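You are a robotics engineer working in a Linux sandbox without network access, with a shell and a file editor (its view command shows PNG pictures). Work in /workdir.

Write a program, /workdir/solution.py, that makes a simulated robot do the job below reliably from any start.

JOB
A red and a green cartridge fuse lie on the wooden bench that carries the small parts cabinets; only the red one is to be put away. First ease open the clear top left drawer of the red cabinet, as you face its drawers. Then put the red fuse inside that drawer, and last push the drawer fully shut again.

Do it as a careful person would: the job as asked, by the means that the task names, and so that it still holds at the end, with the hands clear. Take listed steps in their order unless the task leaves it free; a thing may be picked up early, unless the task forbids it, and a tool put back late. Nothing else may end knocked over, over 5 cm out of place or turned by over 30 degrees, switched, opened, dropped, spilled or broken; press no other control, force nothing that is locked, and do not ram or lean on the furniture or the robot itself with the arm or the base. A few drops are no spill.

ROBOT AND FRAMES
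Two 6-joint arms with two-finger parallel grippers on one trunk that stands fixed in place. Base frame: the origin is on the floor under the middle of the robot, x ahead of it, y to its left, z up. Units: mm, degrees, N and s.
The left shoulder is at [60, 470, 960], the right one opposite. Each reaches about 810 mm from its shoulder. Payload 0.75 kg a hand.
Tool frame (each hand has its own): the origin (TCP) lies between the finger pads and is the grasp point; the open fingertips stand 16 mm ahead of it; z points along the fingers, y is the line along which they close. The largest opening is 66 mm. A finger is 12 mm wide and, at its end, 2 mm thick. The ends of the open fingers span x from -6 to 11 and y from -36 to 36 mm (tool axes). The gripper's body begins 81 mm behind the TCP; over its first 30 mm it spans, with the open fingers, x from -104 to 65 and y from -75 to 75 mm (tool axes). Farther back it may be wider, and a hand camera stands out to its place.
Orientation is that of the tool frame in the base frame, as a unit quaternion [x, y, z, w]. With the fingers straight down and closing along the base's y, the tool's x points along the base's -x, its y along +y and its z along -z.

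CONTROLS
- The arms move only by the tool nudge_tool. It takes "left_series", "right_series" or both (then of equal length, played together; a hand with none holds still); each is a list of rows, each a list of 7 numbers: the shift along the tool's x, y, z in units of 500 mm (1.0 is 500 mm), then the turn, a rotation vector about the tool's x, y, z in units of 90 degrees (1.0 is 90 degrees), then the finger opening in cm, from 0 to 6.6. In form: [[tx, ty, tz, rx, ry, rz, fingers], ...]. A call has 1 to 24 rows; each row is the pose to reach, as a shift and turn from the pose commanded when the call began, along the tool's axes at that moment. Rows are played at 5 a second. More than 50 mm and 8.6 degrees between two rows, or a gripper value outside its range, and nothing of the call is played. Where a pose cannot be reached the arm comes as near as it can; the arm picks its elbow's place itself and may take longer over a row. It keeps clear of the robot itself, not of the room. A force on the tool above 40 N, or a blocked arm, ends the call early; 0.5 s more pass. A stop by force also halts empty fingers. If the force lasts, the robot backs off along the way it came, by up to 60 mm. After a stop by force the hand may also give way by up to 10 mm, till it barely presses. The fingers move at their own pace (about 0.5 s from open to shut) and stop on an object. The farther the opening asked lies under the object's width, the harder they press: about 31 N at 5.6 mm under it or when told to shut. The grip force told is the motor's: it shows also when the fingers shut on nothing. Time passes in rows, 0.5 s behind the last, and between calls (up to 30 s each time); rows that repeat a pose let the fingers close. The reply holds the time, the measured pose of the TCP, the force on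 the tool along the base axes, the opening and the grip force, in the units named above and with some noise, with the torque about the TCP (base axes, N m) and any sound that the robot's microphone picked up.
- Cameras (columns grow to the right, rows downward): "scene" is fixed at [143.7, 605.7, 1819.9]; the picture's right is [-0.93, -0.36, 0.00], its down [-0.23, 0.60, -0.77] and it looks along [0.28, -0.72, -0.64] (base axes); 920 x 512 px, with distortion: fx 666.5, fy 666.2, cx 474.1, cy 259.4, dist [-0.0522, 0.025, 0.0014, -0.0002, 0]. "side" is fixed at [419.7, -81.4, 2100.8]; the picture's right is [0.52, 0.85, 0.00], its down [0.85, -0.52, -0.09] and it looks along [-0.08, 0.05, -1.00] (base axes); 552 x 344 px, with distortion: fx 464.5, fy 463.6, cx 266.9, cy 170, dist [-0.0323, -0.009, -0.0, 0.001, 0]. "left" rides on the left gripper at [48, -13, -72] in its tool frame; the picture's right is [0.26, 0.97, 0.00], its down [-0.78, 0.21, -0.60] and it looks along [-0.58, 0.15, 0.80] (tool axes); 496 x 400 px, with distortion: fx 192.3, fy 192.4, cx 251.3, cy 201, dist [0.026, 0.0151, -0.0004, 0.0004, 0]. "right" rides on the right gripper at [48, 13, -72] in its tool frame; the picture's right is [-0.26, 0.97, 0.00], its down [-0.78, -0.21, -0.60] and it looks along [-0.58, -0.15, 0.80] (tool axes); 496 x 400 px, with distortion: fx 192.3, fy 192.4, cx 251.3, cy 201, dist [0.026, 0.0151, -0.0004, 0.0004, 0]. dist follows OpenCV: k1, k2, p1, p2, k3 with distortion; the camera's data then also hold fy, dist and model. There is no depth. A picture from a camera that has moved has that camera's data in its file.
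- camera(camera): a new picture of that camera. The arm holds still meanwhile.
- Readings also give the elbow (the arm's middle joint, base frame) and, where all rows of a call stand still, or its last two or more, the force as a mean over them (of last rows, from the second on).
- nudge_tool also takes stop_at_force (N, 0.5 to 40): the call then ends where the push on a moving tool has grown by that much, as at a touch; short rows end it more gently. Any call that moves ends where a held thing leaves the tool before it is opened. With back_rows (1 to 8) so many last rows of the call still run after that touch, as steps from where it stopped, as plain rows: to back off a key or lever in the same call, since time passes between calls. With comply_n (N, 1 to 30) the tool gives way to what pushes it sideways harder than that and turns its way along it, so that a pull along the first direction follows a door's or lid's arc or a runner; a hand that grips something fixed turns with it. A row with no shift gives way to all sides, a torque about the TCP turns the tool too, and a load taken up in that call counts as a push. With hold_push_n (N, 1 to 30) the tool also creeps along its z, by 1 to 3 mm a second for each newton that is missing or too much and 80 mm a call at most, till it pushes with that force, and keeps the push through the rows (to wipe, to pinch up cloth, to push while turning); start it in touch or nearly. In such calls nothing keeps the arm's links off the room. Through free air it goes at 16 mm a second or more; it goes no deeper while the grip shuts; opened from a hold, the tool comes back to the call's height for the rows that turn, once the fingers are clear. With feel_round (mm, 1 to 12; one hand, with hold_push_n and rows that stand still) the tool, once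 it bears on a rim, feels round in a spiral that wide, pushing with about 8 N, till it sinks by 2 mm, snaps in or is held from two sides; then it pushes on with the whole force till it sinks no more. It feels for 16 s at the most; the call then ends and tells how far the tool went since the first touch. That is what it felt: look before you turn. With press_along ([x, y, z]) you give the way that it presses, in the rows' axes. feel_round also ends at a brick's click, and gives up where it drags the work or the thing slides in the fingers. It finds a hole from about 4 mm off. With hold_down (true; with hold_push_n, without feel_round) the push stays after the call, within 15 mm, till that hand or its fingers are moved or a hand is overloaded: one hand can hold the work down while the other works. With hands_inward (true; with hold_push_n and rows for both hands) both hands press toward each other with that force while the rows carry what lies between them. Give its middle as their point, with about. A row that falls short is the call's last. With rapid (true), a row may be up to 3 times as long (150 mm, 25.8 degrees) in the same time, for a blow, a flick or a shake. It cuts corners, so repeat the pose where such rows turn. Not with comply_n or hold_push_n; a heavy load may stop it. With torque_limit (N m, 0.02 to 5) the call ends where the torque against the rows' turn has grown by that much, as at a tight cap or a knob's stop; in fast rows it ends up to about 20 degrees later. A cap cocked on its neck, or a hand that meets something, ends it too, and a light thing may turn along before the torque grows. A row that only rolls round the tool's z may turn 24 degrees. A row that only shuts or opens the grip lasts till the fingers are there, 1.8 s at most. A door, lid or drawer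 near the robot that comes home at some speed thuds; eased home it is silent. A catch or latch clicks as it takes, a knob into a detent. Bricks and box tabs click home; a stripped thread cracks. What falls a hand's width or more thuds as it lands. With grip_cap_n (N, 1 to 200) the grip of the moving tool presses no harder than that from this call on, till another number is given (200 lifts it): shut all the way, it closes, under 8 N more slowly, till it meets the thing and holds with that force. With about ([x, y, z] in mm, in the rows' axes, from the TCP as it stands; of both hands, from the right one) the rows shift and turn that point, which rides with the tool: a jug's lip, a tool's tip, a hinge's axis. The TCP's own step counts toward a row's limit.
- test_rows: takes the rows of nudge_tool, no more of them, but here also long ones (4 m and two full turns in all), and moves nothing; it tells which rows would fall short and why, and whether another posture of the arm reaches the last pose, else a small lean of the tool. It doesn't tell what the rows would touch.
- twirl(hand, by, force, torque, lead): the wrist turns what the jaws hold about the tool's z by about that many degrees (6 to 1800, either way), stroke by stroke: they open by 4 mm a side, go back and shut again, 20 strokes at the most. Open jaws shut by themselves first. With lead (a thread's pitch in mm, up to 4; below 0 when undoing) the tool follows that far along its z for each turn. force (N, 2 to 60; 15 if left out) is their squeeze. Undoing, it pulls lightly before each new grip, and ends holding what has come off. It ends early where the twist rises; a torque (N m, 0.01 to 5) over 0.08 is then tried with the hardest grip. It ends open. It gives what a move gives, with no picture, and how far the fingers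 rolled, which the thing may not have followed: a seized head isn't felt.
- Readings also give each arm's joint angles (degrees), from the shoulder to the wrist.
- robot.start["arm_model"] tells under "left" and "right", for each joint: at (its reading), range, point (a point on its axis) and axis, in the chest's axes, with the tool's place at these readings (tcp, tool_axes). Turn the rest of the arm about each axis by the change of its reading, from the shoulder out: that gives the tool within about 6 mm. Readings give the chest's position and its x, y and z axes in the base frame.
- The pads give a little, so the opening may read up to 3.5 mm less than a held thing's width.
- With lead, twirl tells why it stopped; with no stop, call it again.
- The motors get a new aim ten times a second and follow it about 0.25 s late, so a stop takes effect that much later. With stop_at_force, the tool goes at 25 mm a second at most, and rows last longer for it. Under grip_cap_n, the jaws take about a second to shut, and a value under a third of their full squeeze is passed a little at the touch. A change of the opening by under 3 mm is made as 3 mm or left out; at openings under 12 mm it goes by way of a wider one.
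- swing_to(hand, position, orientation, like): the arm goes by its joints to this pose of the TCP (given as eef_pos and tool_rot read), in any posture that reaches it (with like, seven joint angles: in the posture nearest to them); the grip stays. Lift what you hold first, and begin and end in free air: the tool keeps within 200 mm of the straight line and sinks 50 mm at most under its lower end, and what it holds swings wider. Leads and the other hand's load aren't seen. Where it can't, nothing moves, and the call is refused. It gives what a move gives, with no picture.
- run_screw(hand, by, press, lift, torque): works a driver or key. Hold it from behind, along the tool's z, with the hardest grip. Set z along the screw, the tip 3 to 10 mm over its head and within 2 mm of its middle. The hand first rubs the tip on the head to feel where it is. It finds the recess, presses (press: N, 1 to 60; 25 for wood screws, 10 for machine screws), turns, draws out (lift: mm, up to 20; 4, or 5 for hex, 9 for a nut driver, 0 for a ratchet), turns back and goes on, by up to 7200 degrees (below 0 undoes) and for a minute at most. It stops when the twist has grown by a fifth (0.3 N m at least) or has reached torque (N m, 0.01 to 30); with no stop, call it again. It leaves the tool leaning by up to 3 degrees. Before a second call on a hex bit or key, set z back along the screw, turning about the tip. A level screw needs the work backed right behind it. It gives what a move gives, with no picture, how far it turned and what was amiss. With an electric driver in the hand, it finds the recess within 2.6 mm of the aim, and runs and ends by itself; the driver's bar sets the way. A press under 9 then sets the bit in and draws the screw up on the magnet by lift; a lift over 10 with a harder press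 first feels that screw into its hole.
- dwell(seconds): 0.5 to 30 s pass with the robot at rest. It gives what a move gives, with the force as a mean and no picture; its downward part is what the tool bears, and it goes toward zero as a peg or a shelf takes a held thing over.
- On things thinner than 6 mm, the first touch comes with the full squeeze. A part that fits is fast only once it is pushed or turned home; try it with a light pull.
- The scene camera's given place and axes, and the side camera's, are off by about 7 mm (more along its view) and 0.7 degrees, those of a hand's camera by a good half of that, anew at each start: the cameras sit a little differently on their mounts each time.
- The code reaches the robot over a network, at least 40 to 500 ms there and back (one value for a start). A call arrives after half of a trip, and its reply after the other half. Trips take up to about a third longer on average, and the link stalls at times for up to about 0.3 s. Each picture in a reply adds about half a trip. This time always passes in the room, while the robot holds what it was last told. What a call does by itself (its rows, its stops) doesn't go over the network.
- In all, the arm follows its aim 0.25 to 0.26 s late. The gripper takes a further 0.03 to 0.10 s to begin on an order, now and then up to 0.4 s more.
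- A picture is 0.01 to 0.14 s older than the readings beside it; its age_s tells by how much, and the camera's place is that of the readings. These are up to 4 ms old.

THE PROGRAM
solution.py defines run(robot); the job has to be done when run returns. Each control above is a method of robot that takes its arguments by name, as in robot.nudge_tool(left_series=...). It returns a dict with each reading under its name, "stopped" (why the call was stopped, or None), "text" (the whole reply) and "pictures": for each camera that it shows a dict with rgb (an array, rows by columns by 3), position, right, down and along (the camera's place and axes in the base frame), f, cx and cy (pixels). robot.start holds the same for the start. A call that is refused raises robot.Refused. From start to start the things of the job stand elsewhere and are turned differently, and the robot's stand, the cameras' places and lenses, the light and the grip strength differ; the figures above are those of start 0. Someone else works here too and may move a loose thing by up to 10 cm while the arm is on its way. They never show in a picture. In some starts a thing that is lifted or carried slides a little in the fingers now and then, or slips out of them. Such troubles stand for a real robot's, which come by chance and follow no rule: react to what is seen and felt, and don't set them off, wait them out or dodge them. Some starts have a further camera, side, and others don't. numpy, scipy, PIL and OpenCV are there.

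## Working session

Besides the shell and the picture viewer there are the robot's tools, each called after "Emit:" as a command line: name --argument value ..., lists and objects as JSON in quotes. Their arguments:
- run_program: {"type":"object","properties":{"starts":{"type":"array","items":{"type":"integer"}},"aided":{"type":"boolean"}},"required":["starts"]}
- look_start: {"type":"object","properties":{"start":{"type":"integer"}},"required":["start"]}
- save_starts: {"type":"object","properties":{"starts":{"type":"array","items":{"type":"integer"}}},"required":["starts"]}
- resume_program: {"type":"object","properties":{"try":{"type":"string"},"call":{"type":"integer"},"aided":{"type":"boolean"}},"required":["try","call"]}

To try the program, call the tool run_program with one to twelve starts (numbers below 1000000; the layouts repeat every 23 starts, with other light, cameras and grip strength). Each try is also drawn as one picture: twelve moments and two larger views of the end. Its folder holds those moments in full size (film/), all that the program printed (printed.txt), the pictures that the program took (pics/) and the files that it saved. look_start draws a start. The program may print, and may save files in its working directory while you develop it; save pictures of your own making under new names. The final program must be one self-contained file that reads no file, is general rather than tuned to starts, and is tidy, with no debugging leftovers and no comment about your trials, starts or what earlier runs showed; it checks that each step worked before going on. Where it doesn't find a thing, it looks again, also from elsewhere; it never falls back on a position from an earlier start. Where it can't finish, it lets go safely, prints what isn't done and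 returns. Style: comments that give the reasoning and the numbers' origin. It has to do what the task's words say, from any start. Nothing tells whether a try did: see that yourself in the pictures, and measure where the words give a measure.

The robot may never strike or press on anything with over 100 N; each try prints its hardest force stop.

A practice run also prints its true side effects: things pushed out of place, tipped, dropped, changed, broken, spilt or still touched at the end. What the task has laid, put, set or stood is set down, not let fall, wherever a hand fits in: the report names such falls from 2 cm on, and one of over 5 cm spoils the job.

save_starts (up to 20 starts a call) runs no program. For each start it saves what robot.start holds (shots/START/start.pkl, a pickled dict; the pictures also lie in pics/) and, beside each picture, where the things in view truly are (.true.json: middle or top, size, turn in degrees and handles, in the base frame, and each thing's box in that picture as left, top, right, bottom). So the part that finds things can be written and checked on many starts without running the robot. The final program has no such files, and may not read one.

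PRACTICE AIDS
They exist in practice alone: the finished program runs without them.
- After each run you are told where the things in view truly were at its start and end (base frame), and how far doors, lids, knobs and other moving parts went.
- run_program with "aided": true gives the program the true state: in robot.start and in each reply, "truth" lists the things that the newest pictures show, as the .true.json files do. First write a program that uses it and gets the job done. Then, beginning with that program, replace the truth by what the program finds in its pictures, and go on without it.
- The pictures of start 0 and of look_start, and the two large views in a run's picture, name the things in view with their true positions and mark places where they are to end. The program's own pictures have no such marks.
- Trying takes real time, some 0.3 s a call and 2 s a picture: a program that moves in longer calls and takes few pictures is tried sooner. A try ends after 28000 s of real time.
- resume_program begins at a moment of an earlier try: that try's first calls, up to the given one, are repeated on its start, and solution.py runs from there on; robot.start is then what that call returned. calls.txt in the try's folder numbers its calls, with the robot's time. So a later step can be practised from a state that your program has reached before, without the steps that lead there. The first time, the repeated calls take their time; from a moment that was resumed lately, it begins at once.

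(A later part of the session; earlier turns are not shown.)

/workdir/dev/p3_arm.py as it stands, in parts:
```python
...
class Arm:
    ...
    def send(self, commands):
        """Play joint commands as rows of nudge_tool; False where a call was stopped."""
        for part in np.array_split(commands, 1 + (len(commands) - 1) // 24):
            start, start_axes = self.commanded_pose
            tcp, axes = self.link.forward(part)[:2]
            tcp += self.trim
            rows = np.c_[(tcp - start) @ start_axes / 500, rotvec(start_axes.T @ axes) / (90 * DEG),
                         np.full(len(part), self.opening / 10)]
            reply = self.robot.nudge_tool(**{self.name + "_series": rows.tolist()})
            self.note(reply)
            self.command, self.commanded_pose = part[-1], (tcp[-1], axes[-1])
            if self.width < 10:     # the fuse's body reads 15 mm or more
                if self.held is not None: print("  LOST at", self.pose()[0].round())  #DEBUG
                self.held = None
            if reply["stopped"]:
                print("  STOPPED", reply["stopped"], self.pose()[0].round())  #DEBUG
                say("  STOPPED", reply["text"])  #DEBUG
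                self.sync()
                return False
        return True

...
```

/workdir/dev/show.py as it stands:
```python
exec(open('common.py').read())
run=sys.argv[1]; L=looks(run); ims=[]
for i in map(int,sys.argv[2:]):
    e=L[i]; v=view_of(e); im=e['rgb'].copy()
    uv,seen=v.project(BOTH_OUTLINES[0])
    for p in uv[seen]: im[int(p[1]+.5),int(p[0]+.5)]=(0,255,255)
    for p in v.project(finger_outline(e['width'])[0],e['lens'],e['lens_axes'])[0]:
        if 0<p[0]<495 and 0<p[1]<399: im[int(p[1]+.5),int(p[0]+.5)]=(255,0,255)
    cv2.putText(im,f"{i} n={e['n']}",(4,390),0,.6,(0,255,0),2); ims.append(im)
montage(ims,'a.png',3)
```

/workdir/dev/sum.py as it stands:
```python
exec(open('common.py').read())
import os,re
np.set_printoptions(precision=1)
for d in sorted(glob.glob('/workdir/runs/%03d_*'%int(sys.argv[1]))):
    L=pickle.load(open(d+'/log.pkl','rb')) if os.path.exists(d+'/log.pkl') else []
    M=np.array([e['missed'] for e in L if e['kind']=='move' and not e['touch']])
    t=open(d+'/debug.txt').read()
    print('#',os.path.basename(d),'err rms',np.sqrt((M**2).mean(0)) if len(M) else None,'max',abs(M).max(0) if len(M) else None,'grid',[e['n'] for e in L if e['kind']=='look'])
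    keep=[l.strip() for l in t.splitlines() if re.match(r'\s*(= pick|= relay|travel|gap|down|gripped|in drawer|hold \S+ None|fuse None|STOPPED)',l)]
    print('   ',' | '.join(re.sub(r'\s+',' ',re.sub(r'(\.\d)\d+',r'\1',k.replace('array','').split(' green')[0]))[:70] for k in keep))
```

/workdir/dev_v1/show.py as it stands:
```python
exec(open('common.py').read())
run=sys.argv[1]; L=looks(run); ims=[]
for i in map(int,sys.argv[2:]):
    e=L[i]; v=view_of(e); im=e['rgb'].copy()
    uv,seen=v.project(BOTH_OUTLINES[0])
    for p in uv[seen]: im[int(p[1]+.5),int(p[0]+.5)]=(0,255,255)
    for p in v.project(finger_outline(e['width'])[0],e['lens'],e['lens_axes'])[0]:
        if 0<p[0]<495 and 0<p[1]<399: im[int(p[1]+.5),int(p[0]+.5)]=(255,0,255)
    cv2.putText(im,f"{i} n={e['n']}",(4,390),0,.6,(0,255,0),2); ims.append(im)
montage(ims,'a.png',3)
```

Emit:
run_program --starts '[2,3,5,9]'

```text
start 2: the program ran to its end; ended at 207 s after 84 calls; force stops 5, the hardest at 42 N; side effects: none; picture: runs/010_start2/film.png
truly, at the start (base frame, mm): top left connector cabinet drawer middle [613.0, -55.0, 1108.0], slid to 0.0 (shut 0.0, open 125.0); cartridge fuse middle [448.0, -62.0, 870.0], turned -166.0 degrees; top left terminal cabinet drawer middle [613.0, 395.0, 1108.0], slid to 0.0 (shut 0.0, open 125.0); wire nut middle [601.0, -363.0, 1103.0], turned 2.0 degrees; wire nut middle [603.0, -328.0, 1103.0], turned 3.0 degrees; top right connector cabinet drawer middle [613.0, -346.0, 1108.0], slid to 0.0 (shut 0.0, open 125.0); second left terminal cabinet drawer middle [613.0, 395.0, 1035.0], slid to 0.0 (shut 0.0, open 125.0); wire nut middle [597.0, -363.0, 1030.0], turned -4.0 degrees; wire nut middle [595.0, 316.0, 1030.0],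 turned 5.0 degrees; top second terminal cabinet drawer middle [613.0, 298.0, 1108.0], slid to 0.0 (shut 0.0, open 125.0); second right connector cabinet drawer middle [613.0, -346.0, 1035.0], slid to 0.0 (shut 0.0, open 125.0); wire nut middle [610.0, -329.0, 1030.0], turned -5.0 degrees; second second terminal cabinet drawer middle [613.0, 298.0, 1035.0], slid to 0.0 (shut 0.0, open 125.0); third left terminal cabinet drawer middle [613.0, 395.0, 962.0], slid to 0.0 (shut 0.0, open 125.0); top third connector cabinet drawer middle [613.0, -249.0, 1108.0], slid to 0.0 (shut 0.0, open 125.0); third right connector cabinet drawer middle [613.0, -346.0, 962.0], slid to 0.0 (shut 0.0, open 125.0)
truly, at the end (base frame, mm): top left connector cabinet drawer middle [513.0, -55.0, 1108.0], slid to 100.3 (shut 0.0, open 125.0); cartridge fuse middle [433.0, -66.0, 870.0], turned -147.0 degrees; top left connector cabinet drawer inside top [514.0, -55.0, 1091.0], turned -90.0 degrees; top left terminal cabinet drawer middle [613.0, 395.0, 1108.0], slid to 0.0 (shut 0.0, open 125.0); top right connector cabinet drawer middle [613.0, -346.0, 1108.0], slid to 0.0 (shut 0.0, open 125.0); second left terminal cabinet drawer middle [613.0, 395.0, 1035.0], slid to 0.0 (shut 0.0, open 125.0); wire nut middle [595.0, 316.0, 1030.0], turned 5.0 degrees; top second terminal cabinet drawer middle [613.0, 298.0, 1108.0], slid to 0.0 (shut 0.0, open 125.0); second right connector cabinet drawer middle [613.0, -346.0, 1035.0], slid to 0.0 (shut 0.0, open 125.0); second second terminal cabinet drawer middle [613.0, 298.0, 1035.0], slid to 0.0 (shut 0.0, open 125.0); third left terminal cabinet drawer middle [613.0, 395.0, 962.0], slid to 0.0 (shut 0.0, open 125.0); top third connector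 cabinet drawer middle [613.0, -249.0, 1108.0], slid to 0.0 (shut 0.0, open 125.0); third right connector cabinet drawer middle [613.0, -346.0, 962.0], slid to 0.0 (shut 0.0, open 125.0); second third connector cabinet drawer middle [613.0, -249.0, 1035.0], slid to 0.0 (shut 0.0, open 125.0); third second terminal cabinet drawer middle [613.0, 298.0, 962.0], slid to 0.0 (shut 0.0, open 125.0); top third terminal cabinet drawer middle [613.0, 201.0, 1108.0], slid to 0.0 (shut 0.0, open 125.0)
truly, parts that move: top left connector cabinet drawer slides from 0 (shut) to 125 (open) mm: 0 at the start, 0 to 121.2 on the way, 100.3 at the end; top left terminal cabinet drawer slides from 0 (shut) to 125 (open) mm: 0 at the start, 0 to 0 on the way, 0 at the end; top right connector cabinet drawer slides from 0 (shut) to 125 (open) mm: 0 at the start, 0 to 0 on the way, 0 at the end; second left terminal cabinet drawer slides from 0 (shut) to 125 (open) mm: 0 at the start, 0 to 0 on the way, 0 at the end; top second terminal cabinet drawer slides from 0 (shut) to 125 (open) mm: 0 at the start, 0 to 0 on the way, 0 at the end; second right connector cabinet drawer slides from 0 (shut) to 125 (open) mm: 0 at the start, 0 to 0 on the way, 0 at the end; second second terminal cabinet drawer slides from 0 (shut) to 125 (open) mm: 0 at the start, 0 to 0 on the way, 0 at the end; third left terminal cabinet drawer slides from 0 (shut) to 125 (open) mm: 0 at the start, 0 to 0 on the way, 0 at the end
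  LOST at [-112.  -12. -215.]
  STOPPED stopped in row 5 (right hand): the held thing left the tool; the commanded pose is now the measured one [-112.  -12. -215.]
  STOPPED stopped in row 7 (right hand): the force on the tool passed its limit at 40 N (the readings are from after the stop); the commanded pose is now the measured one [-111.   13. -133.]
  STOPPED stopped in row 4 (right hand): the force on the tool passed its limit at 40 N (the readings are from after the stop); the commanded pose is now the measured one [-112.   15. -137.]
  STOPPED stopped in row 4 (right hand): the force on the tool passed its limit at 40 N (the readings are from after the stop); the commanded pose is now the measured one [-114.   16. -137.]
Stopped: something blocks the right arm. Not done: put the red fuse into it, shut it.
  STOPPED stopped in row 8 (right hand): the force on the tool passed its limit at 42 N (the readings are from after the stop); the commanded pose is now the measured one [-106.   36.   36.]
  STOPPED stopped in row 7 (right hand): the force on the tool passed its limit at 40 N (the readings are from after the stop); the commanded pose is now the measured one [-100.    1.   35.]

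start 3: the program ran to its end; ended at 281 s after 110 calls; force stops 0; side effects: none; picture: runs/010_start3/film.png
truly, at the start (base frame, mm): top left connector cabinet drawer middle [563.0, -5.0, 1108.0], slid to 0.0 (shut 0.0, open 125.0); cartridge fuse middle [349.0, 173.0, 870.0], turned 104.0 degrees; top left terminal cabinet drawer middle [563.0, 445.0, 1108.0], slid to 0.0 (shut 0.0, open 125.0); second left terminal cabinet drawer middle [563.0, 445.0, 1035.0], slid to 0.0 (shut 0.0, open 125.0); top second terminal cabinet drawer middle [563.0, 348.0, 1108.0], slid to 0.0 (shut 0.0, open 125.0); wire nut middle [545.0, 366.0, 1030.0], turned 5.0 degrees; second second terminal cabinet drawer middle [563.0, 348.0, 1035.0], slid to 0.0 (shut 0.0, open 125.0); cartridge fuse middle [390.0, 374.0, 870.0], turned -180.0 degrees; top right connector cabinet drawer middle [563.0, -296.0, 1108.0], slid to 0.0 (shut 0.0, open 125.0); third left terminal cabinet drawer middle [563.0, 445.0, 962.0], slid to 0.0 (shut 0.0, open 125.0); second right connector cabinet drawer middle [563.0, -296.0, 1035.0], slid to 0.0 (shut 0.0, open 125.0); top third terminal cabinet drawer middle [563.0, 251.0, 1108.0], slid to 0.0 (shut 0.0, open 125.0); third second terminal cabinet drawer middle [563.0, 348.0, 962.0], slid to 0.0 (shut 0.0, open 125.0); wire nut middle [557.0, 234.0, 1103.0], turned -3.0 degrees; second third terminal cabinet drawer middle [563.0, 251.0, 1035.0], slid to 0.0 (shut 0.0, open 125.0); third right connector cabinet drawer middle [563.0, -296.0, 962.0], slid to 0.0 (shut 0.0, open 125.0)
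truly, at the end (base frame, mm): top left connector cabinet drawer middle [563.0, -5.0, 1108.0], slid to -0.0 (shut 0.0, open 125.0); cartridge fuse middle [559.0, 5.0, 1101.0], turned 2.0 degrees; top left terminal cabinet drawer middle [563.0, 445.0, 1108.0], slid to 0.0 (shut 0.0, open 125.0); second left terminal cabinet drawer middle [563.0, 445.0, 1035.0], slid to 0.0 (shut 0.0, open 125.0); top second terminal cabinet drawer middle [563.0, 348.0, 1108.0], slid to 0.0 (shut 0.0, open 125.0); second second terminal cabinet drawer middle [563.0, 348.0, 1035.0], slid to 0.0 (shut 0.0, open 125.0); cartridge fuse middle [390.0, 374.0, 870.0], turned -180.0 degrees; top right connector cabinet drawer middle [563.0, -296.0, 1108.0], slid to 0.0 (shut 0.0, open 125.0); second right connector cabinet drawer middle [563.0, -296.0, 1035.0], slid to 0.0 (shut 0.0, open 125.0); top third terminal cabinet drawer middle [563.0, 251.0, 1108.0], slid to 0.0 (shut 0.0, open 125.0); third second terminal cabinet drawer middle [563.0, 348.0, 962.0], slid to 0.0 (shut 0.0, open 125.0); second third terminal cabinet drawer middle [563.0, 251.0, 1035.0], slid to 0.0 (shut 0.0, open 125.0); third right connector cabinet drawer middle [563.0, -296.0, 962.0], slid to 0.0 (shut 0.0, open 125.0); top third connector cabinet drawer middle [563.0, -199.0, 1108.0], slid to 0.0 (shut 0.0, open 125.0); third third terminal cabinet drawer middle [563.0, 251.0, 962.0], slid to 0.0 (shut 0.0, open 125.0); bottom second terminal cabinet drawer middle [563.0, 348.0, 889.0], slid to 0.0 (shut 0.0, open 125.0)
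truly, parts that move: top left connector cabinet drawer slides from 0 (shut) to 125 (open) mm: 0 at the start, 0 to 122.3 on the way, -0 at the end; top left terminal cabinet drawer slides from 0 (shut) to 125 (open) mm: 0 at the start, 0 to 0 on the way, 0 at the end; second left terminal cabinet drawer slides from 0 (shut) to 125 (open) mm: 0 at the start, 0 to 0 on the way, 0 at the end; top second terminal cabinet drawer slides from 0 (shut) to 125 (open) mm: 0 at the start, 0 to 0 on the way, 0 at the end; second second terminal cabinet drawer slides from 0 (shut) to 125 (open) mm: 0 at the start, 0 to 0 on the way, 0 at the end; top right connector cabinet drawer slides from 0 (shut) to 125 (open) mm: 0 at the start, 0 to 0 on the way, 0 at the end; third left terminal cabinet drawer slides from 0 (shut) to 125 (open) mm: 0 at the start, 0 to 0 on the way, 0 at the end; second right connector cabinet drawer slides from 0 (shut) to 125 (open) mm: 0 at the start, 0 to 0 on the way, 0 at the end

start 5: the program ran to its end; ended at 316 s after 131 calls; force stops 0; side effects: none; picture: runs/010_start5/film.png
truly, at the start (base frame, mm): top left connector cabinet drawer middle [613.0, -255.0, 1108.0], slid to 0.0 (shut 0.0, open 125.0); cartridge fuse middle [462.0, 77.0, 870.0], turned 77.0 degrees; top left connector cabinet drawer inside top [614.0, -255.0, 1091.0], turned -90.0 degrees; wire nut middle [603.0, -528.0, 1103.0], turned 3.0 degrees; top third connector cabinet drawer middle [613.0, -449.0, 1108.0], slid to 0.0 (shut 0.0, open 125.0); wire nut middle [601.0, -563.0, 1103.0], turned 2.0 degrees; top right connector cabinet drawer middle [613.0, -546.0, 1108.0], slid to 0.0 (shut 0.0, open 125.0); wire nut middle [600.0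, -432.0, 1030.0], turned 2.0 degrees; wire nut middle [605.0, -465.0, 1030.0], turned 6.0 degrees; wire nut middle [597.0, -563.0, 1030.0], turned -4.0 degrees; second third connector cabinet drawer middle [613.0, -449.0, 1035.0], slid to 0.0 (shut 0.0, open 125.0); top second connector cabinet drawer middle [613.0, -352.0, 1108.0], slid to 0.0 (shut 0.0, open 125.0); wire nut middle [610.0, -529.0, 1030.0], turned -5.0 degrees; wire nut middle [597.0, -369.0, 1030.0], turned -4.0 degrees; second right connector cabinet drawer middle [613.0, -546.0, 1035.0], slid to 0.0 (shut 0.0, open 125.0); second second connector cabinet drawer middle [613.0, -352.0, 1035.0], slid to 0.0 (shut 0.0, open 125.0)
truly, at the end (base frame, mm): top left connector cabinet drawer middle [613.0, -255.0, 1108.0], slid to -0.0 (shut 0.0, open 125.0); cartridge fuse middle [612.0, -250.0, 1101.0], turned 0.0 degrees; top left connector cabinet drawer inside top [615.0, -255.0, 1091.0], turned -90.0 degrees; wire nut middle [603.0, -528.0, 1103.0], turned 3.0 degrees; top third connector cabinet drawer middle [613.0, -449.0, 1108.0], slid to 0.0 (shut 0.0, open 125.0); wire nut middle [601.0, -563.0, 1103.0], turned 2.0 degrees; top right connector cabinet drawer middle [613.0, -546.0, 1108.0], slid to 0.0 (shut 0.0, open 125.0); wire nut middle [605.0, -465.0, 1030.0], turned 6.0 degrees; wire nut middle [597.0, -563.0, 1030.0], turned -4.0 degrees; second third connector cabinet drawer middle [613.0, -449.0, 1035.0], slid to 0.0 (shut 0.0, open 125.0); top second connector cabinet drawer middle [613.0, -352.0, 1108.0], slid to 0.0 (shut 0.0, open 125.0); wire nut middle [610.0, -529.0, 1030.0], turned -5.0 degrees; second right connector cabinet drawer middle [613.0, -546.0, 1035.0], slid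 to 0.0 (shut 0.0, open 125.0); second second connector cabinet drawer middle [613.0, -352.0, 1035.0], slid to 0.0 (shut 0.0, open 125.0); wire nut middle [607.0, -466.0, 957.0], turned -5.0 degrees; third third connector cabinet drawer middle [613.0, -449.0, 962.0], slid to 0.0 (shut 0.0, open 125.0)
truly, parts that move: top left connector cabinet drawer slides from 0 (shut) to 125 (open) mm: 0 at the start, 0 to 121.1 on the way, -0 at the end; top third connector cabinet drawer slides from 0 (shut) to 125 (open) mm: 0 at the start, 0 to 0 on the way, 0 at the end; top right connector cabinet drawer slides from 0 (shut) to 125 (open) mm: 0 at the start, 0 to 0 on the way, 0 at the end; second third connector cabinet drawer slides from 0 (shut) to 125 (open) mm: 0 at the start, 0 to 0 on the way, 0 at the end; top second connector cabinet drawer slides from 0 (shut) to 125 (open) mm: 0 at the start, 0 to 0 on the way, 0 at the end; second right connector cabinet drawer slides from 0 (shut) to 125 (open) mm: 0 at the start, 0 to 0 on the way, 0 at the end; second second connector cabinet drawer slides from 0 (shut) to 125 (open) mm: 0 at the start, 0 to 0 on the way, 0 at the end; top right terminal cabinet drawer slides from 0 (shut) to 125 (open) mm: 0 at the start, 0 to 0 on the way, 0 at the end
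  LOST at [ -67.  256. -203.]
  STOPPED stopped in row 6 (right hand): the held thing left the tool; the commanded pose is now the measured one [ -67.  256. -203.]

start 9: the program ran to its end; ended at 597 s after 273 calls; force stops 5, the hardest at 40 N; side effects: none; picture: runs/010_start9/film.png
truly, at the start (base frame, mm): top left connector cabinet drawer middle [613.0, -5.0, 1108.0], slid to 0.0 (shut 0.0, open 125.0); cartridge fuse middle [415.0, -6.0, 870.0], turned -22.0 degrees; top left terminal cabinet drawer middle [613.0, 445.0, 1108.0], slid to 0.0 (shut 0.0, open 125.0); second left terminal cabinet drawer middle [613.0, 445.0, 1035.0], slid to 0.0 (shut 0.0, open 125.0); top second terminal cabinet drawer middle [613.0, 348.0, 1108.0], slid to 0.0 (shut 0.0, open 125.0); wire nut middle [595.0, 366.0, 1030.0], turned 5.0 degrees; wire nut middle [601.0, -313.0, 1103.0], turned 2.0 degrees; second second terminal cabinet drawer middle [613.0, 348.0, 1035.0], slid to 0.0 (shut 0.0, open 125.0); wire nut middle [597.0, -313.0, 1030.0], turned -4.0 degrees; top right connector cabinet drawer middle [613.0, -296.0, 1108.0], slid to 0.0 (shut 0.0, open 125.0); wire nut middle [612.0, 331.0, 1030.0], turned -2.0 degrees; third left terminal cabinet drawer middle [613.0, 445.0, 962.0], slid to 0.0 (shut 0.0, open 125.0); second right connector cabinet drawer middle [613.0, -296.0, 1035.0], slid to 0.0 (shut 0.0, open 125.0); top third terminal cabinet drawer middle [613.0, 251.0, 1108.0], slid to 0.0 (shut 0.0, open 125.0); wire nut middle [601.0, 331.0, 957.0], turned 1.0 degrees; third second terminal cabinet drawer middle [613.0, 348.0, 962.0], slid to 0.0 (shut 0.0, open 125.0)
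truly, at the end (base frame, mm): top left connector cabinet drawer middle [560.0, -5.0, 1108.0], slid to 53.3 (shut 0.0, open 125.0); cartridge fuse middle [422.0, 67.0, 870.0], turned -54.0 degrees; top left connector cabinet drawer inside top [561.0, -5.0, 1091.0], turned -90.0 degrees; top left terminal cabinet drawer middle [613.0, 445.0, 1108.0], slid to 0.0 (shut 0.0, open 125.0); second left terminal cabinet drawer middle [613.0, 445.0, 1035.0], slid to 0.0 (shut 0.0, open 125.0); top second terminal cabinet drawer middle [613.0, 348.0, 1108.0], slid to 0.0 (shut 0.0, open 125.0); second second terminal cabinet drawer middle [613.0, 348.0, 1035.0], slid to 0.0 (shut 0.0, open 125.0); top right connector cabinet drawer middle [613.0, -296.0, 1108.0], slid to 0.0 (shut 0.0, open 125.0); third left terminal cabinet drawer middle [613.0, 445.0, 962.0], slid to 0.0 (shut 0.0, open 125.0); second right connector cabinet drawer middle [613.0, -296.0, 1035.0], slid to 0.0 (shut 0.0, open 125.0); top third terminal cabinet drawer middle [613.0, 251.0, 1108.0], slid to 0.0 (shut 0.0, open 125.0); third second terminal cabinet drawer middle [613.0, 348.0, 962.0], slid to 0.0 (shut 0.0, open 125.0); second third terminal cabinet drawer middle [613.0, 251.0, 1035.0], slid to 0.0 (shut 0.0, open 125.0); third right connector cabinet drawer middle [613.0, -296.0, 962.0], slid to 0.0 (shut 0.0, open 125.0); bottom left terminal cabinet drawer middle [613.0, 445.0, 889.0], slid to 0.0 (shut 0.0, open 125.0); top third connector cabinet drawer middle [613.0, -199.0, 1108.0], slid to 0.0 (shut 0.0, open 125.0)
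truly, parts that move: top left connector cabinet drawer slides from 0 (shut) to 125 (open) mm: 0 at the start, 0 to 121.1 on the way, 53.3 at the end; top left terminal cabinet drawer slides from 0 (shut) to 125 (open) mm: 0 at the start, 0 to 0 on the way, 0 at the end; second left terminal cabinet drawer slides from 0 (shut) to 125 (open) mm: 0 at the start, 0 to 0 on the way, 0 at the end; top second terminal cabinet drawer slides from 0 (shut) to 125 (open) mm: 0 at the start, 0 to 0 on the way, 0 at the end; second second terminal cabinet drawer slides from 0 (shut) to 125 (open) mm: 0 at the start, 0 to 0 on the way, 0 at the end; top right connector cabinet drawer slides from 0 (shut) to 125 (open) mm: 0 at the start, 0 to 0 on the way, 0 at the end; third left terminal cabinet drawer slides from 0 (shut) to 125 (open) mm: 0 at the start, 0 to 0 on the way, 0 at the end; second right connector cabinet drawer slides from 0 (shut) to 125 (open) mm: 0 at the start, 0 to 0 on the way, 0 at the end
  STOPPED stopped in row 12 (left hand): the force on the tool passed its limit at 40 N (the readings are from after the stop); the commanded pose is now the measured one [-92.   2. -24.]
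  STOPPED stopped in row 3 (left hand): the force on the tool passed its limit at 40 N (the readings are from after the stop); the commanded pose is now the measured one [-92.   2. -21.]
  STOPPED stopped in row 4 (left hand): the force on the tool passed its limit at 40 N (the readings are from after the stop); the commanded pose is now the measured one [-93.   4. -20.]
Stopped: something blocks the left arm. Not done: put the red fuse into it, shut it.
  STOPPED stopped in row 4 (left hand): the force on the tool passed its limit at 40 N (the readings are from after the stop); the commanded pose is now the measured one [-92.  16. -20.]
  STOPPED stopped in row 5 (left hand): the force on the tool passed its limit at 40 N (the readings are from after the stop); the commanded pose is now the measured one [-89.  62. -11.]
```

```bash
cd /workdir/dev; python sum.py 10; sed -n '/stow_fuse/,$p' ../runs/010_start2/debug.txt | grep -v '^left\|^right_[tjef]\|^chest\|^t:\|^$\|^right_gr' | cut -c1-190
```

```text
# 010_start2 err rms [0.5 0.9 1.4] max [0.9 1.7 2.7] grid [203, 128, 107, 65, 0, 0, 93, 72, 0, 0, 66, 66, 65, 59, 46, 78, 0]
    travel 2.6 120.9 2.6 | fuse None [(0.9, 0.2, True)] | = pick right True [-109.5 11.6 -247.2] [14. 39.6 -0.2] | gripped 16.6 [ 0.9 0.4 -0.4] | STOPPED t: 81.5 | fuse None [(0.4, 0.0, True)] | fuse None [(0.9, 0.2, True)] | fuse None [(0.5, 0.0, True)] | = pick right True [-102.7 -6.6 -253.6] [16.9 40.5 0.1] | gripped 16.6 [0.7 0.9 2.2] | STOPPED t: 137.5 | STOPPED t: 141.1 | STOPPED t: 144.5 | = relay to [-114.7 16. -246.2] [22.4 39.8 -0.1] | STOPPED t: 161.5 | STOPPED t: 170.1
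# 010_start3 err rms [0.6 1.1 2.7] max [1.4 2.8 7.4] grid [219, 136, 111, 200, 127, 0, 0, 110, 0, 35, 0, 55, 0, 0, 60, 44, 61, 144, 131, 0, 0]
    fuse None [] | travel 2.4 122.4 2.6 | fuse None [(0.8, 0.0, True)] | = pick left False [-130.9 180.8 -248.5] [103.9 19.8 -0.8] | gripped 16.6 [ 0.5 -1.6 3.4] | = relay to [-117.9 120.8 -241.1] [34.3 17.1 0.7] | = pick right True [-113.9 119.5 -252.8] [30.9 40. 0. ] | fuse None [(0.4, 0.5, True)] | = pick right True [-136.5 166.1 -251.3] [31.9 40. 0. ] | gripped 16.6 [-0.5 0.3 3.6] | down [-0. 0.9 -3.1] | in drawer (([-51.5, 12.2, -22.7]), 14) [(0.6, 0.2, True)] | gap 0.8 True
# 010_start5 err rms [0.4 0.7 1.9] max [0.9 1.5 5.6] grid [323, 137, 120, 55, 0, 122, 121, 54, 0, 27, 123, 115, 235, 108, 0, 25, 184, 69, 44, 0, 0, 0, 48, 30, 46, 156, 146, 101, 97]
    travel 3.0 120.9 2.5 | = pick right True [ -89.6 332.7 -247.7] [75.7 41.2 -6. ] | fuse None [(0.7, 0.5, False)] | fuse None [(0.9, 0.6, True)] | fuse None [(0.6, 0.0, True)] | fuse None [(0.4, 0.0, True)] | = pick right False [ -57.4 274.5 -245.8] [ 70.8 39.2 -25.1] | gripped 15.5 [-0.2 1.1 5.6] | STOPPED t: 109.3 | fuse None [(0.4, 0.4, True)] | fuse None [(0.4, 0.3, True)] | fuse None [(0.6, 0.0, True)] | fuse None [(0.9, 0.8, True)] | = pick left False [ -56.2 267.3 -246.1] [ 54. 27.9 -25. ] | gripped 15.5 [-0.9 -0.4 6.6] | = relay to [-118.1 268.5 -235. ] [ 30.4 30.1 -24. ] | = pick right True [-109.4 227.7 -253.2] [31.2 40.7 0. ] | gripped 16.7 [0.7 1.2 1.7] | down [ 0.5 -0.3 -0.9] | in drawer (([-47.9, 2.3, -22.6]), 0) [(1.0, 0.4, True)] | gap -0.4 True
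# 010_start9 err rms [0.8 1.2 3.9] max [ 3.   4.6 12. ] grid [194, 246, 84, 66, 45, 0, 0, 82, 74, 70, 69, 0, 40, 0, 0, 85, 79, 82, 79, 85, 78, 57, 0, 66, 0, 0, 71, 79, 84, 77, 76, 78, 61, 0, 42, 0, 0, 76, 76, 60, 77, 70, 82, 66, 0, 56, 0, 0, 63, 69, 65, 75, 82, 66, 0]
    travel 2.6 121.2 2.6 | fuse None [(0.3, 0.0, True)] | = pick left True [-114.7 -15.1 -248.8] [338.6 40.2 -0.2] | gripped 16.5 [ 1. -2. 2.3] | down [-4.1 2.5 23. ] | = relay to [-112.1 -8.1 -246.8] [328.6 40. 0. ] | = pick left True [-115.6 -3.9 -252.1] [327.8 39.7 0.2] | gripped 16.5 [ 1.1 -0.6 2.3] | down [-2.6 -0.6 23.1] | down [-4.7 -1.4 24.7] | down [-5.4 -1.7 23.5] | = relay to [-115.5 -7.1 -246.6] [330.1 39.8 -0.3] | = pick left True [-114.9 26.8 -254.1] [329.7 39.7 -0.1] | gripped 16.5 [ 0.4 -0.9 1.1] | down [-4.4 -1.6 27.2] | down [-1. -1.6 27.8] | down [-6.2 -1.2 27.5] | = relay to [-113.6 -16.8 -246.4] [329.1 39.5 0.3] | = pick left True [-117.7 -32.1 -252.7] [329.9 39.7 0.1] | gripped 16.5 [ 0.6 -1.1 2.6] | down [-4.5 -0.4 27.2] | down [-3.2 -2.7 25.2] | down [-6. -2. 24.4] | = relay to [-114.4 -5.3 -245.6] [328.7 40. 0. ] | = pick left True [-118.7 24.9 -250.1] [328. 39.7 -0.1] | gripped 16.5 [ 1.4 -0.4 1.5] | STOPPED t: 545.2 | STOPPED t: 547.8 | STOPPED t: 550.6 | = relay to [-114. 6.3 -246.4] [327.4 39.6 -0.2] | STOPPED t: 553.5 | STOPPED t: 556.3 | hold 15.6 None [(0.3, 0.4, True)]
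== stow_fuse
origin [ 551.5  -60.9 1120.4] -0.6
  fuse None [(0.97, 0.2, True)] green [-112.4   96.4 -252.6]
  fuse (array([-102.7,   13.3, -250.8]), 14) [(0.97, 0.88, True)] green [-109.3  115.8 -255.6]
= pick right True [-109.5   11.6 -247.2] [14.  39.6 -0.2]
    route 1 gaps 35 34 67 bend 5 dq [-12.1 -14.7   9.9  60.2 -34.9  53.6] minx -211
  look 3 right 65 at [-209.4  -16.8  -90.1] jump [-0.5  2.9 -0.2] [0.6 0.1 0.9] off [ 0.7  0.3  0.4 -3.3 -1.5  0.8]
  fuse (array([ -92.7,   -6.8, -255.1]), 14) [(0.99, 0.56, True)] green [-102.3   90.2 -251.4]
  grasp [ -99.5   -8.5 -251.5] [13.9 39.7 -0.1] 1
    route 1 gaps 63 37 37 bend 4 dq [ -7.6  22.8 -10.   -9.9  -2.4  -2.2] minx -209
  look 4 right None at [-111.9  -10.5 -210. ] jump [0. 0. 0.] [0. 0. 0.] off [ 0.7  0.3  0.4 -3.3 -1.5  0.8]
  fuse (array([ -93.9,   -8. , -253.7]), 14) [(1.0, 0.42, True)] green [-100.8   94.6 -258.9]
  grasp [-100.6   -9.7 -250.1] [14.4 39.8 -0.1] 2
    move T [-101.9  -10.  -246.8] err [-0.4  0.   0.5] trim [-0.3  0.  -0.2] [-1.  1. -1.]
    move T [-100.8   -9.6 -249.2] err [-0.2  0.2  0.9] trim [-0.3  0.  -0.2] [-1.  1. -1.]
    move T [-100.5   -9.1 -250.8] err [0.1 0.7 1.8] trim [-0.3  0.  -0.2] [0. 1. 1.]
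    move T [ -99.5   -9.6 -250.5] err [1.  0.1 4.5] trim [-0.3  0.  -0.2] [0. 1. 1.]
  gripped 16.6 [ 0.9  0.4 -0.4]
  STOPPED t: 81.5
right_contact_force: [-0.5, 1.4, 0.6]
right joints allow a turn about the tool's z of: [280.0, -60.0]
stopped in row 5 (right hand): the held thing left the tool; the commanded pose is now the measured one
  look 5 right None at [-117.2  -11.2 -195.4] jump [0. 0. 0.] [0. 0. 0.] off [ 0.7  0.3  0.4 -3.3 -1.5  0.8]
  fuse None [(0.43, 0.0, True)] green [-102.    90.2 -254.9]
origin [ 550.7  -60.8 1120.9] -0.7
  fuse None [(0.98, 0.2, True)] green [-111.5   96.5 -253.7]
  fuse None [(0.53, 0.0, True)] green [-111.5   96.5 -253.7]
    route 1 gaps 47 40 120 bend 5 dq [ 15.2   2.5 -45.2  22.5  59.4 178.1] minx -279
    move  [-270.8   34.1  -17.6] err [-0.9 -0.9  2.7] trim [-0.2 -0.5 -0.7] [-1. -0. -1.]
  look 6 right 93 at [-275.2   33.4  -16.4] jump [-4.2 -1.   1.9] [0.2 0.6 0.7] off [ 0.9 -0.   0.2 -2.6 -1.1  0.4]
  fuse (array([ -96.2,   -4.6, -257.1]), 17) [(0.93, 0.41, True)] green [-103.3   89.9 -252.4]
= pick right True [-102.7   -6.6 -253.6] [16.9 40.5  0.1]
    route 1 gaps 125 69 87 bend 0 dq [  -2.5  -21.9   54.   -26.4  -45.5 -171.9] minx -275
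  look 7 right 72 at [-220.8  -32.5  -81.9] jump [ 0.8 -0.6  4.3] [-0.1  0.1 -0.4] off [ 0.8 -0.  -0.6 -2.2 -0.2 -0.2]
  fuse (array([ -98.7,   -4.1, -253.7]), 17) [(0.99, 0.49, True)] green [-101.8   92.3 -254. ]
  grasp [-105.5   -6.2 -250.1] [17.3 40.2  0. ] 0
    route 1 gaps 85 34 39 bend 0 dq [-12.9  20.8  -6.    0.2 -18.6  -4.6] minx -221
  look 8 right None at [-118.2   -7.  -211.5] jump [0. 0. 0.] [0. 0. 0.] off [ 0.8 -0.  -0.6 -2.2 -0.2 -0.2]
  fuse (array([ -98.4,   -4.2, -249.5]), 17) [(1.0, 0.41, True)] green [-100.5   93.4 -251.8]
  grasp [-104.9   -6.2 -245.9] [17.1 39.8 -0.1] 1
    move T [-105.6   -7.1 -243.3] err [ 0.3 -0.6 -0.2] trim [ 0.2 -0.2 -0.7] [-1.  1. -1.]
    move T [-105.1   -6.4 -244. ] err [-0.1 -0.2  1.9] trim [ 0.2 -0.2 -0.7] [-1.  1. -1.]
    move T [-104.4   -5.2 -243.7] err [0.5 1.  4.6] trim [ 0.2 -0.2 -0.7] [0. 1. 1.]
  gripped 16.6 [0.7 0.9 2.2]
  look 9 right None at [-121.6  -11.1 -193.5] jump [0. 0. 0.] [0. 0. 0.] off [ 0.8 -0.  -0.6 -2.2 -0.2 -0.2]
  hold 16.6 (array([-0.4, -0.3,  8.1]), array([44.2,  0.6, 36. ])) [(1.0, 0.77, True)]
  drawer plan right [-56.3   1.5 -13.2] [ 1.  37.4  1.2] cost 36 gap 2.8 strain 0.2 fall 2.2
    route 1 gaps 45 17 17 bend 29 dq [ -1.   10.7 -64.8   6.3  43.6 -22.1] minx -122
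  STOPPED t: 137.5
right_contact_force: [2.2, 4.9, 0.2]
right joints allow a turn about the tool's z of: [290.0, -60.0]
stops so far: 1, the hardest at 40 N
stopped in row 7 (right hand): the force on the tool passed its limit at 40 N (the readings are from after the stop); the commanded pose is now the measured one
  look 10 right 66 at [-110.3   14.  -137.1] jump [-0.4 -0.1 -3.5] [-0.3 -0.4  0. ] off [ 1.   0.4 -0.4 -3.2 -0.4  0.6]
    route 1 gaps -9 -9 16 bend 18 dq [ -1.8  11.8 -57.6   6.5  41.6 -21.3] minx -110
  STOPPED t: 141.1
right_contact_force: [3.3, 3.1, -1.0]
right joints allow a turn about the tool's z of: [290.0, -60.0]
stops so far: 2, the hardest at 40 N
stopped in row 4 (right hand): the force on the tool passed its limit at 40 N (the readings are from after the stop); the commanded pose is now the measured one
  look 11 right 66 at [-110.4   16.2 -137.7] jump [-0.  -0.3 -0.8] [-0.1 -0.2 -0. ] off [ 1.   0.4 -0.3 -3.6 -0.5  0.9]
    route 1 gaps -8 -8 16 bend 17 dq [ -1.6  11.5 -56.8   4.6  41.6 -21.1] minx -110
  STOPPED t: 144.5
right_contact_force: [2.3, 5.6, 1.8]
right joints allow a turn about the tool's z of: [290.0, -60.0]
stops so far: 3, the hardest at 40 N
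stopped in row 4 (right hand): the force on the tool passed its limit at 40 N (the readings are from after the stop); the commanded pose is now the measured one
  look 12 right 65 at [-113.3   17.2 -137.5] jump [-0.   0.2 -0.5] [ 0.  -0.1 -0. ] off [ 1.   0.4 -0.2 -3.7 -0.6  1. ]
= relay to [-114.7   16.  -246.2] [22.4 39.8 -0.1]
    route 1 gaps -8 -8 56 bend 19 dq [ 11.  -12.3   1.6   3.6  20.    1.9] minx -217
  look 13 right 59 at [-217.9    2.   -67.2] jump [-1.2  0.9 -1. ] [0.  0.3 0.2] off [ 0.9  0.4 -0.2 -3.3 -0.7  0.6]
  hold 16.6 (array([ 1. , -0.1,  6.1]), array([39.7, -0.2, 40.9])) [(0.99, 0.77, True)]
    route 1 gaps 60 35 39 bend 29 dq [-13.4   9.8  14.4  -7.5 -31.8  -6.4] minx -218
  STOPPED t: 161.5
right_contact_force: [-6.3, -9.5, -6.8]
right joints allow a turn about the tool's z of: [290.0, -50.0]
stops so far: 4, the hardest at 42 N
stopped in row 8 (right hand): the force on the tool passed its limit at 42 N (the readings are from after the stop); the commanded pose is now the measured one
  look 14 right 46 at [-104.7   36.1   38.4] jump [ 0.6 -1.8  2.4] [ 0.3 -0.  -0.1] off [ 0.7  0.2 -0.3 -3.  -0.7  0.4]
    route 1 gaps -9 -9 39 bend 27 dq [-1.3  9.  20.1  1.3  0.9  1.8] minx -131
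  STOPPED t: 170.1
right_contact_force: [-2.4, -7.2, -4.1]
right joints allow a turn about the tool's z of: [300.0, -40.0]
stops so far: 5, the hardest at 42 N
stopped in row 7 (right hand): the force on the tool passed its limit at 40 N (the readings are from after the stop); the commanded pose is now the measured one
  look 15 right 78 at [-97.9   2.6  35. ] jump [ 1.6 -0.1 -1.2] [0.3 0.1 0.1] off [ 0.7  0.3 -0.3 -3.  -1.   0.7]
    route 1 gaps -13 -13 39 bend 19 dq [-0.5 12.1 15.9  7.5 -2.3  6.9] minx -129
    move T [-116.4  -15.3 -239.5] err [0.5 0.7 2.9] trim [-0.1  0.7  0.3] [-1.  1. -1.]
    move T [-114.7  -14.  -239.2] err [1.3 1.7 5.9] trim [-0.1  0.7  0.3] [-1.  1. -1.]
  look 16 right None at [-132.2  -21.7 -190.8] jump [0. 0. 0.] [0. 0. 0.] off [ 0.7  0.3 -0.3 -3.  -1.   0.7]
  fuse (array([-108.6,  -13.4, -253.6]), 33) [(1.0, 0.36, True)] green [-100.9   90.1 -253.8]
    route 1 gaps 44 38 183 bend 7 dq [-54.6 -37.7  -8.3  34.6  75.  123.2] minx -241
```

View /workdir/runs/010_start2/film.png

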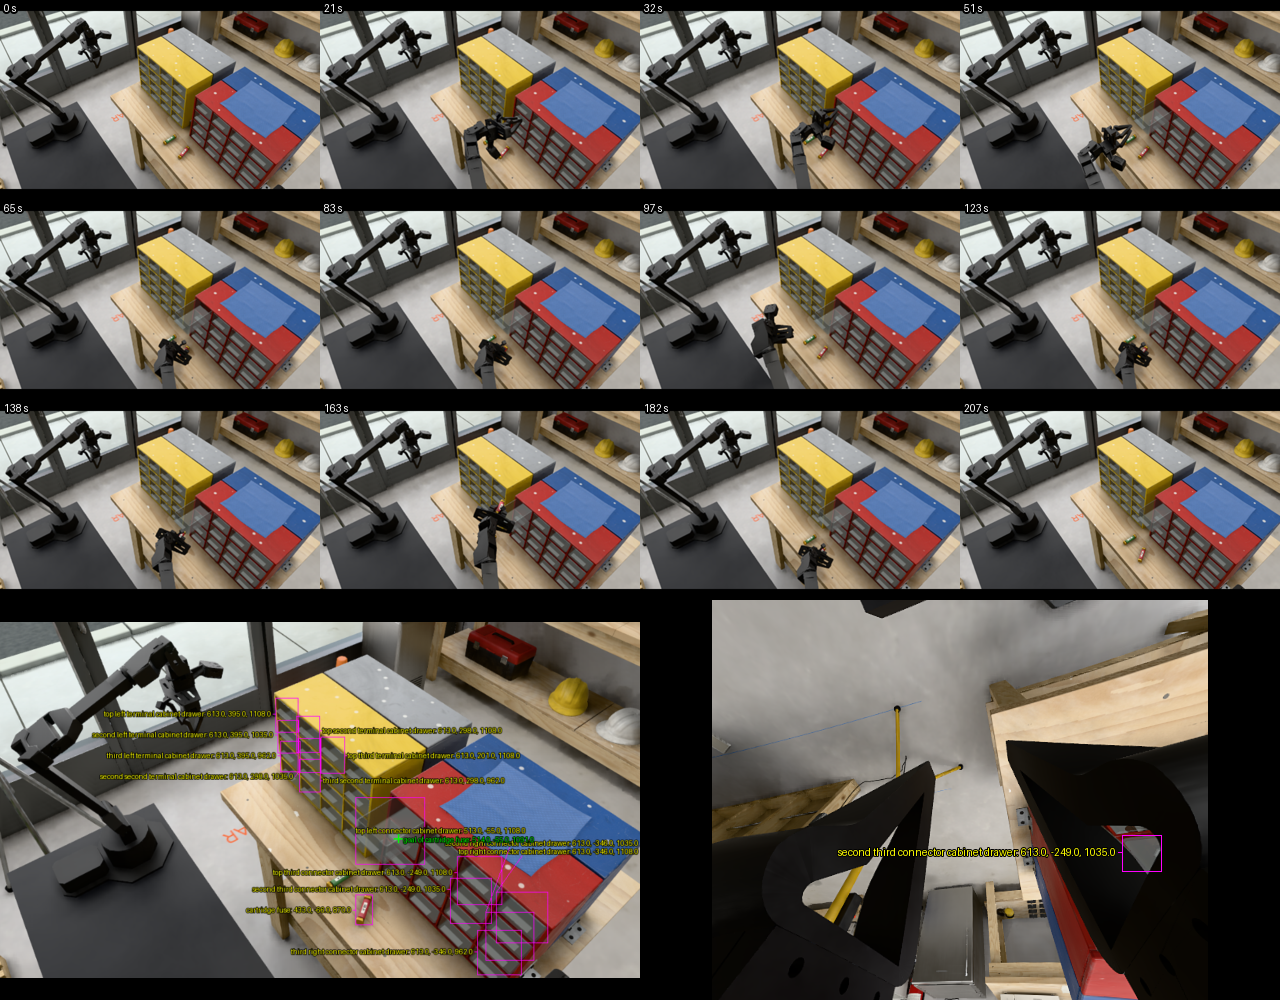

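```bash
cd /workdir/dev; sed -i 's/                say("  STOPPED", reply\["text"\])  #DEBUG/                say("  STOPPED", reply["stopped"][:70], self.pose()[0])  #DEBUG/' p3_arm.py; grep -v '^left\|^right_[tjef]\|^chest\|^t:\|^$\|^right_gr' ../runs/010_start9/debug.txt | sed -n '4,62p' | cut -c1-170; python show.py 10:9 7 8 9 
```

```text
  fuse (array([-127.1,   -0.8, -254.7]), 157) [(0.96, 0.93, True)] green [-100.9  159.9 -254.5]
  drawer plan right [-58.6   4.8  -3.9] [ 5.2 47.8  4.2] cost 283 gap 0.0 strain 2.3 fall 15.6
  drawer plan left [-59.   -5.5  -5.2] [-4.7 46.7 -5.4] cost 222 gap 0.6 strain 1.7 fall 14.2
== open_drawer
    route 1 gaps 254 181 202 bend 0 dq [-60.8 -18.7  31.8  18.5  -1.8 -52. ] minx -262
origin [ 532.9    4.8 1121.5] 1.1
    route 1 gaps 158 158 252 bend 0 dq [-62.4  16.2 -28.   19.1   1.2 -55.3] minx -260
  look 1 left 246 at [-277.   208.3  102.7] jump [-16.7   3.1  -2.5] [-1.2  2.3  0.1] off [-1.  -0.1 -0.  -2.7  0.5 -1.3]
    route 1 gaps 267 46 46 bend 0 dq [ -4.6  38.8   0.9  77.2 -42.1  46.6] minx -277
  look 2 left 84 at [-69.8   7.2  -5.9] jump [ 9.6  7.4 -4. ] [1.8 0.4 1.3] off [ 0.9  0.1  0.1 -2.8 -0.2  0.2]
  look 3 left 66 at [-47.6  -0.9   0.2] jump [-0.1 -0.1  0.1] [-0.1 -0.1 -0. ] off [ 0.9  0.1  0.1 -2.7 -0.2  0.1]
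    move T [-21.6  -0.2   0.7] err [-0.1 -0.2  0.7] trim [-0.  -0.5  0.6] [ 1.  1. -1.]
    move T [-129.6   -0.6   -0.5] err [ 1.1 -0.6 -0.9] trim [-0.  -0.5  0.6] [-1. -1.  1.]
    move T [-142.9   -0.5   -0.1] err [-0.3 -0.5 -0.2] trim [-0.  -0.5  0.6] [-1. -1.  1.]
  travel 2.635736524707852 121.27391369962288 2.6
    move T [-185.6    0.     2.5] err [-0.3  0.1  2.5] trim [-0.  -0.5  0.6] [-1. -1.  1.]
== stow_fuse
origin [ 532.1  -14.2 1122. ] -0.9
  fuse None [(0.32, 0.0, True)] green [ -98.5  159.3 -257. ]
  fuse (array([-108.3,  -17.7, -252.3]), 159) [(0.83, 0.49, True)] green [ -84.8  145.1 -254. ]
= pick left True [-114.7  -15.1 -248.8] [338.6  40.2  -0.2]
    route 1 gaps 35 35 55 bend 12 dq [ 12.4 -14.   13.2 -62.  -27.9 127.7] minx -217
    move  [-198.7   35.8 -109.8] err [ 1.6 -0.7  2.5] trim [-0.  -0.5  0.6] [ 1. -1. -1.]
  look 4 left 45 at [-200.6   33.8 -108.9] jump [-0.8 -1.4  1.4] [-0.2 -0.4 -0.2] off [ 0.7  0.   0.2 -2.3 -0.5 -0.1]
  fuse (array([-126.9,   -3.4, -254.9]), 158) [(0.96, 0.78, True)] green [-101.6  157.  -252.7]
  grasp [-133.2   -0.8 -251.3] [338.1  39.7   0.1] 1
    route 1 gaps 54 38 38 bend 0 dq [  3.3  16.2  -4.3   9.3 -10.    0.3] minx -201
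  look 5 left None at [-146.7    4.9 -211.7] jump [0. 0. 0.] [0. 0. 0.] off [ 0.7  0.   0.2 -2.3 -0.5 -0.1]
  fuse (array([-127.7,   -3.9, -254.5]), 158) [(1.0, 0.95, True)] green [-101.6  157.  -252.7]
  grasp [-134.    -1.3 -251. ] [338.  40.   0.] 1
    move T [-134.7   -2.3 -247.7] err [ 0.3 -1.4  0.5] trim [-0.7 -0.8 -0.1] [ 1.  1. -1.]
    move T [-133.2   -3.4 -249.2] err [ 0.8 -2.   1.8] trim [-0.7 -0.8 -0.1] [ 1.  1. -1.]
    move T [-133.3   -3.4 -249.4] err [ 0.7 -2.1  4.2] trim [-0.7 -0.8 -0.1] [0. 1. 1.]
  gripped 16.5 [ 1.  -2.   2.3]
  look 6 left None at [-153.4    6.  -198.3] jump [0. 0. 0.] [0. 0. 0.] off [ 0.7  0.   0.2 -2.3 -0.5 -0.1]
  hold 16.5 (array([0.7, 0.4, 8.9]), array([44.3,  0.1, 35.8])) [(0.99, 0.94, True)]
  drawer plan left [-57.1  -6.4  -1.4] [-9.4 50.1 -2.1] cost 379 gap -1.2 strain 3.8 fall 15.5
    route 1 gaps 48 23 23 bend 28 dq [  3.6   7.6 -56.1  -0.4  25.8  22.3] minx -153
    move  [-66.3 -12.2  64.7] err [  1.3  -4.6 -11.9] trim [-0.5 -1.  -0.3] [ 1.  1. -1.]
  look 7 left 82 at [-66.5 -13.   65.6] jump [ 0.8 -0.2  1.4] [ 0.3 -0.1 -0.2] off [ 0.8 -0.1  0.3 -2.3 -0.5  0.3]
  hold 16.5 (array([1.8, 0.3, 7.2]), array([41.4,  0.9, 39.2])) [(0.89, 0.94, True)]
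  drawer plan left [-58.5  -5.1  -3.6] [-5.2 48.  -6.6] cost 383 gap -0.9 strain 4.5 fall 15.1
    move T [-64.7  -8.7  23.9] err [-1.  -0.4  1.4] trim [-0.8  1.   4.4] [ 1.  1. -1.]
  look 8 left 74 at [-65.1  -9.3  22.7] jump [ 0.2  0.1 -0.9] [ 0.1 -0.1  0.1] off [ 0.7  0.   0.3 -2.  -0.5  0.2]
  hold 16.5 (array([1.5, 0.5, 8. ]), array([42.2,  0.5, 38.3])) [(0.91, 0.9, True)]
    move  [-65.1  -8.1  30. ] err [-1.1  0.6  7.4] trim [-0.8  1.   4.4] [ 0.  1. -1.]
    move T [-62.6  -2.6  19.4] err [-4.2  2.7 22.9] trim [-0.4  0.8  1.4] [ 1.  1. -1.]
  down [-4.1  2.5 23. ]
    move T [-70.8  -8.4  74.1] err [-1.1 -0.1 -0.3] trim [-0.4  0.8  1.4] [-1. -1.  0.]
  look 9 left 70 at [-72.2  -8.6  74.1] jump [-0.4  0.5  0.8] [ 0.1 -0.  -0.1] off [ 0.7 -0.   0.3 -2.1 -0.5  0.4]
  hold 16.5 (array([1.7, 0.2, 7.3]), array([41.8,  0.4, 38.8])) [(0.89, 0.86, True)]
  drawer plan left [-59.6   0.1  -3.3] [-4.7 48.7 -3.5] cost 636 gap -3.4 strain 5.6 fall 15.2
= relay to [-112.1   -8.1 -246.8] [328.6  40.    0. ]
    route 1 gaps 25 25 82 bend 13 dq [-13.8 -20.2  54.9   2.2  -0.4  -0. ] minx -231
  look 10 left 69 at [-234.5   45.8  -89.2] jump [-1.2  1.9 -1.4] [-0.3  0.4  0.2] off [ 0.6 -0.5  1.1 -2.4 -0.8 -0.2]
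  hold 16.5 (array([1.3, 0.3, 8.3]), array([44.8,  1.3, 35.2])) [(0.9, 1.0, True)]
    route 1 gaps 85 35 39 bend 21 dq [ 15.5  14.2   0.6  -7.8 -35.5   2. ] minx -234
    move T [-115.6   -3.1 -242.5] err [0.3 0.5 0.9] trim [0.2 0.4 0.8] [ 1.  1. -1.]
    move T [-113.8   -4.4 -244.8] err [ 1.1 -0.2  1.5] trim [0.2 0.4 0.8] [ 1.  1. -1.]
```

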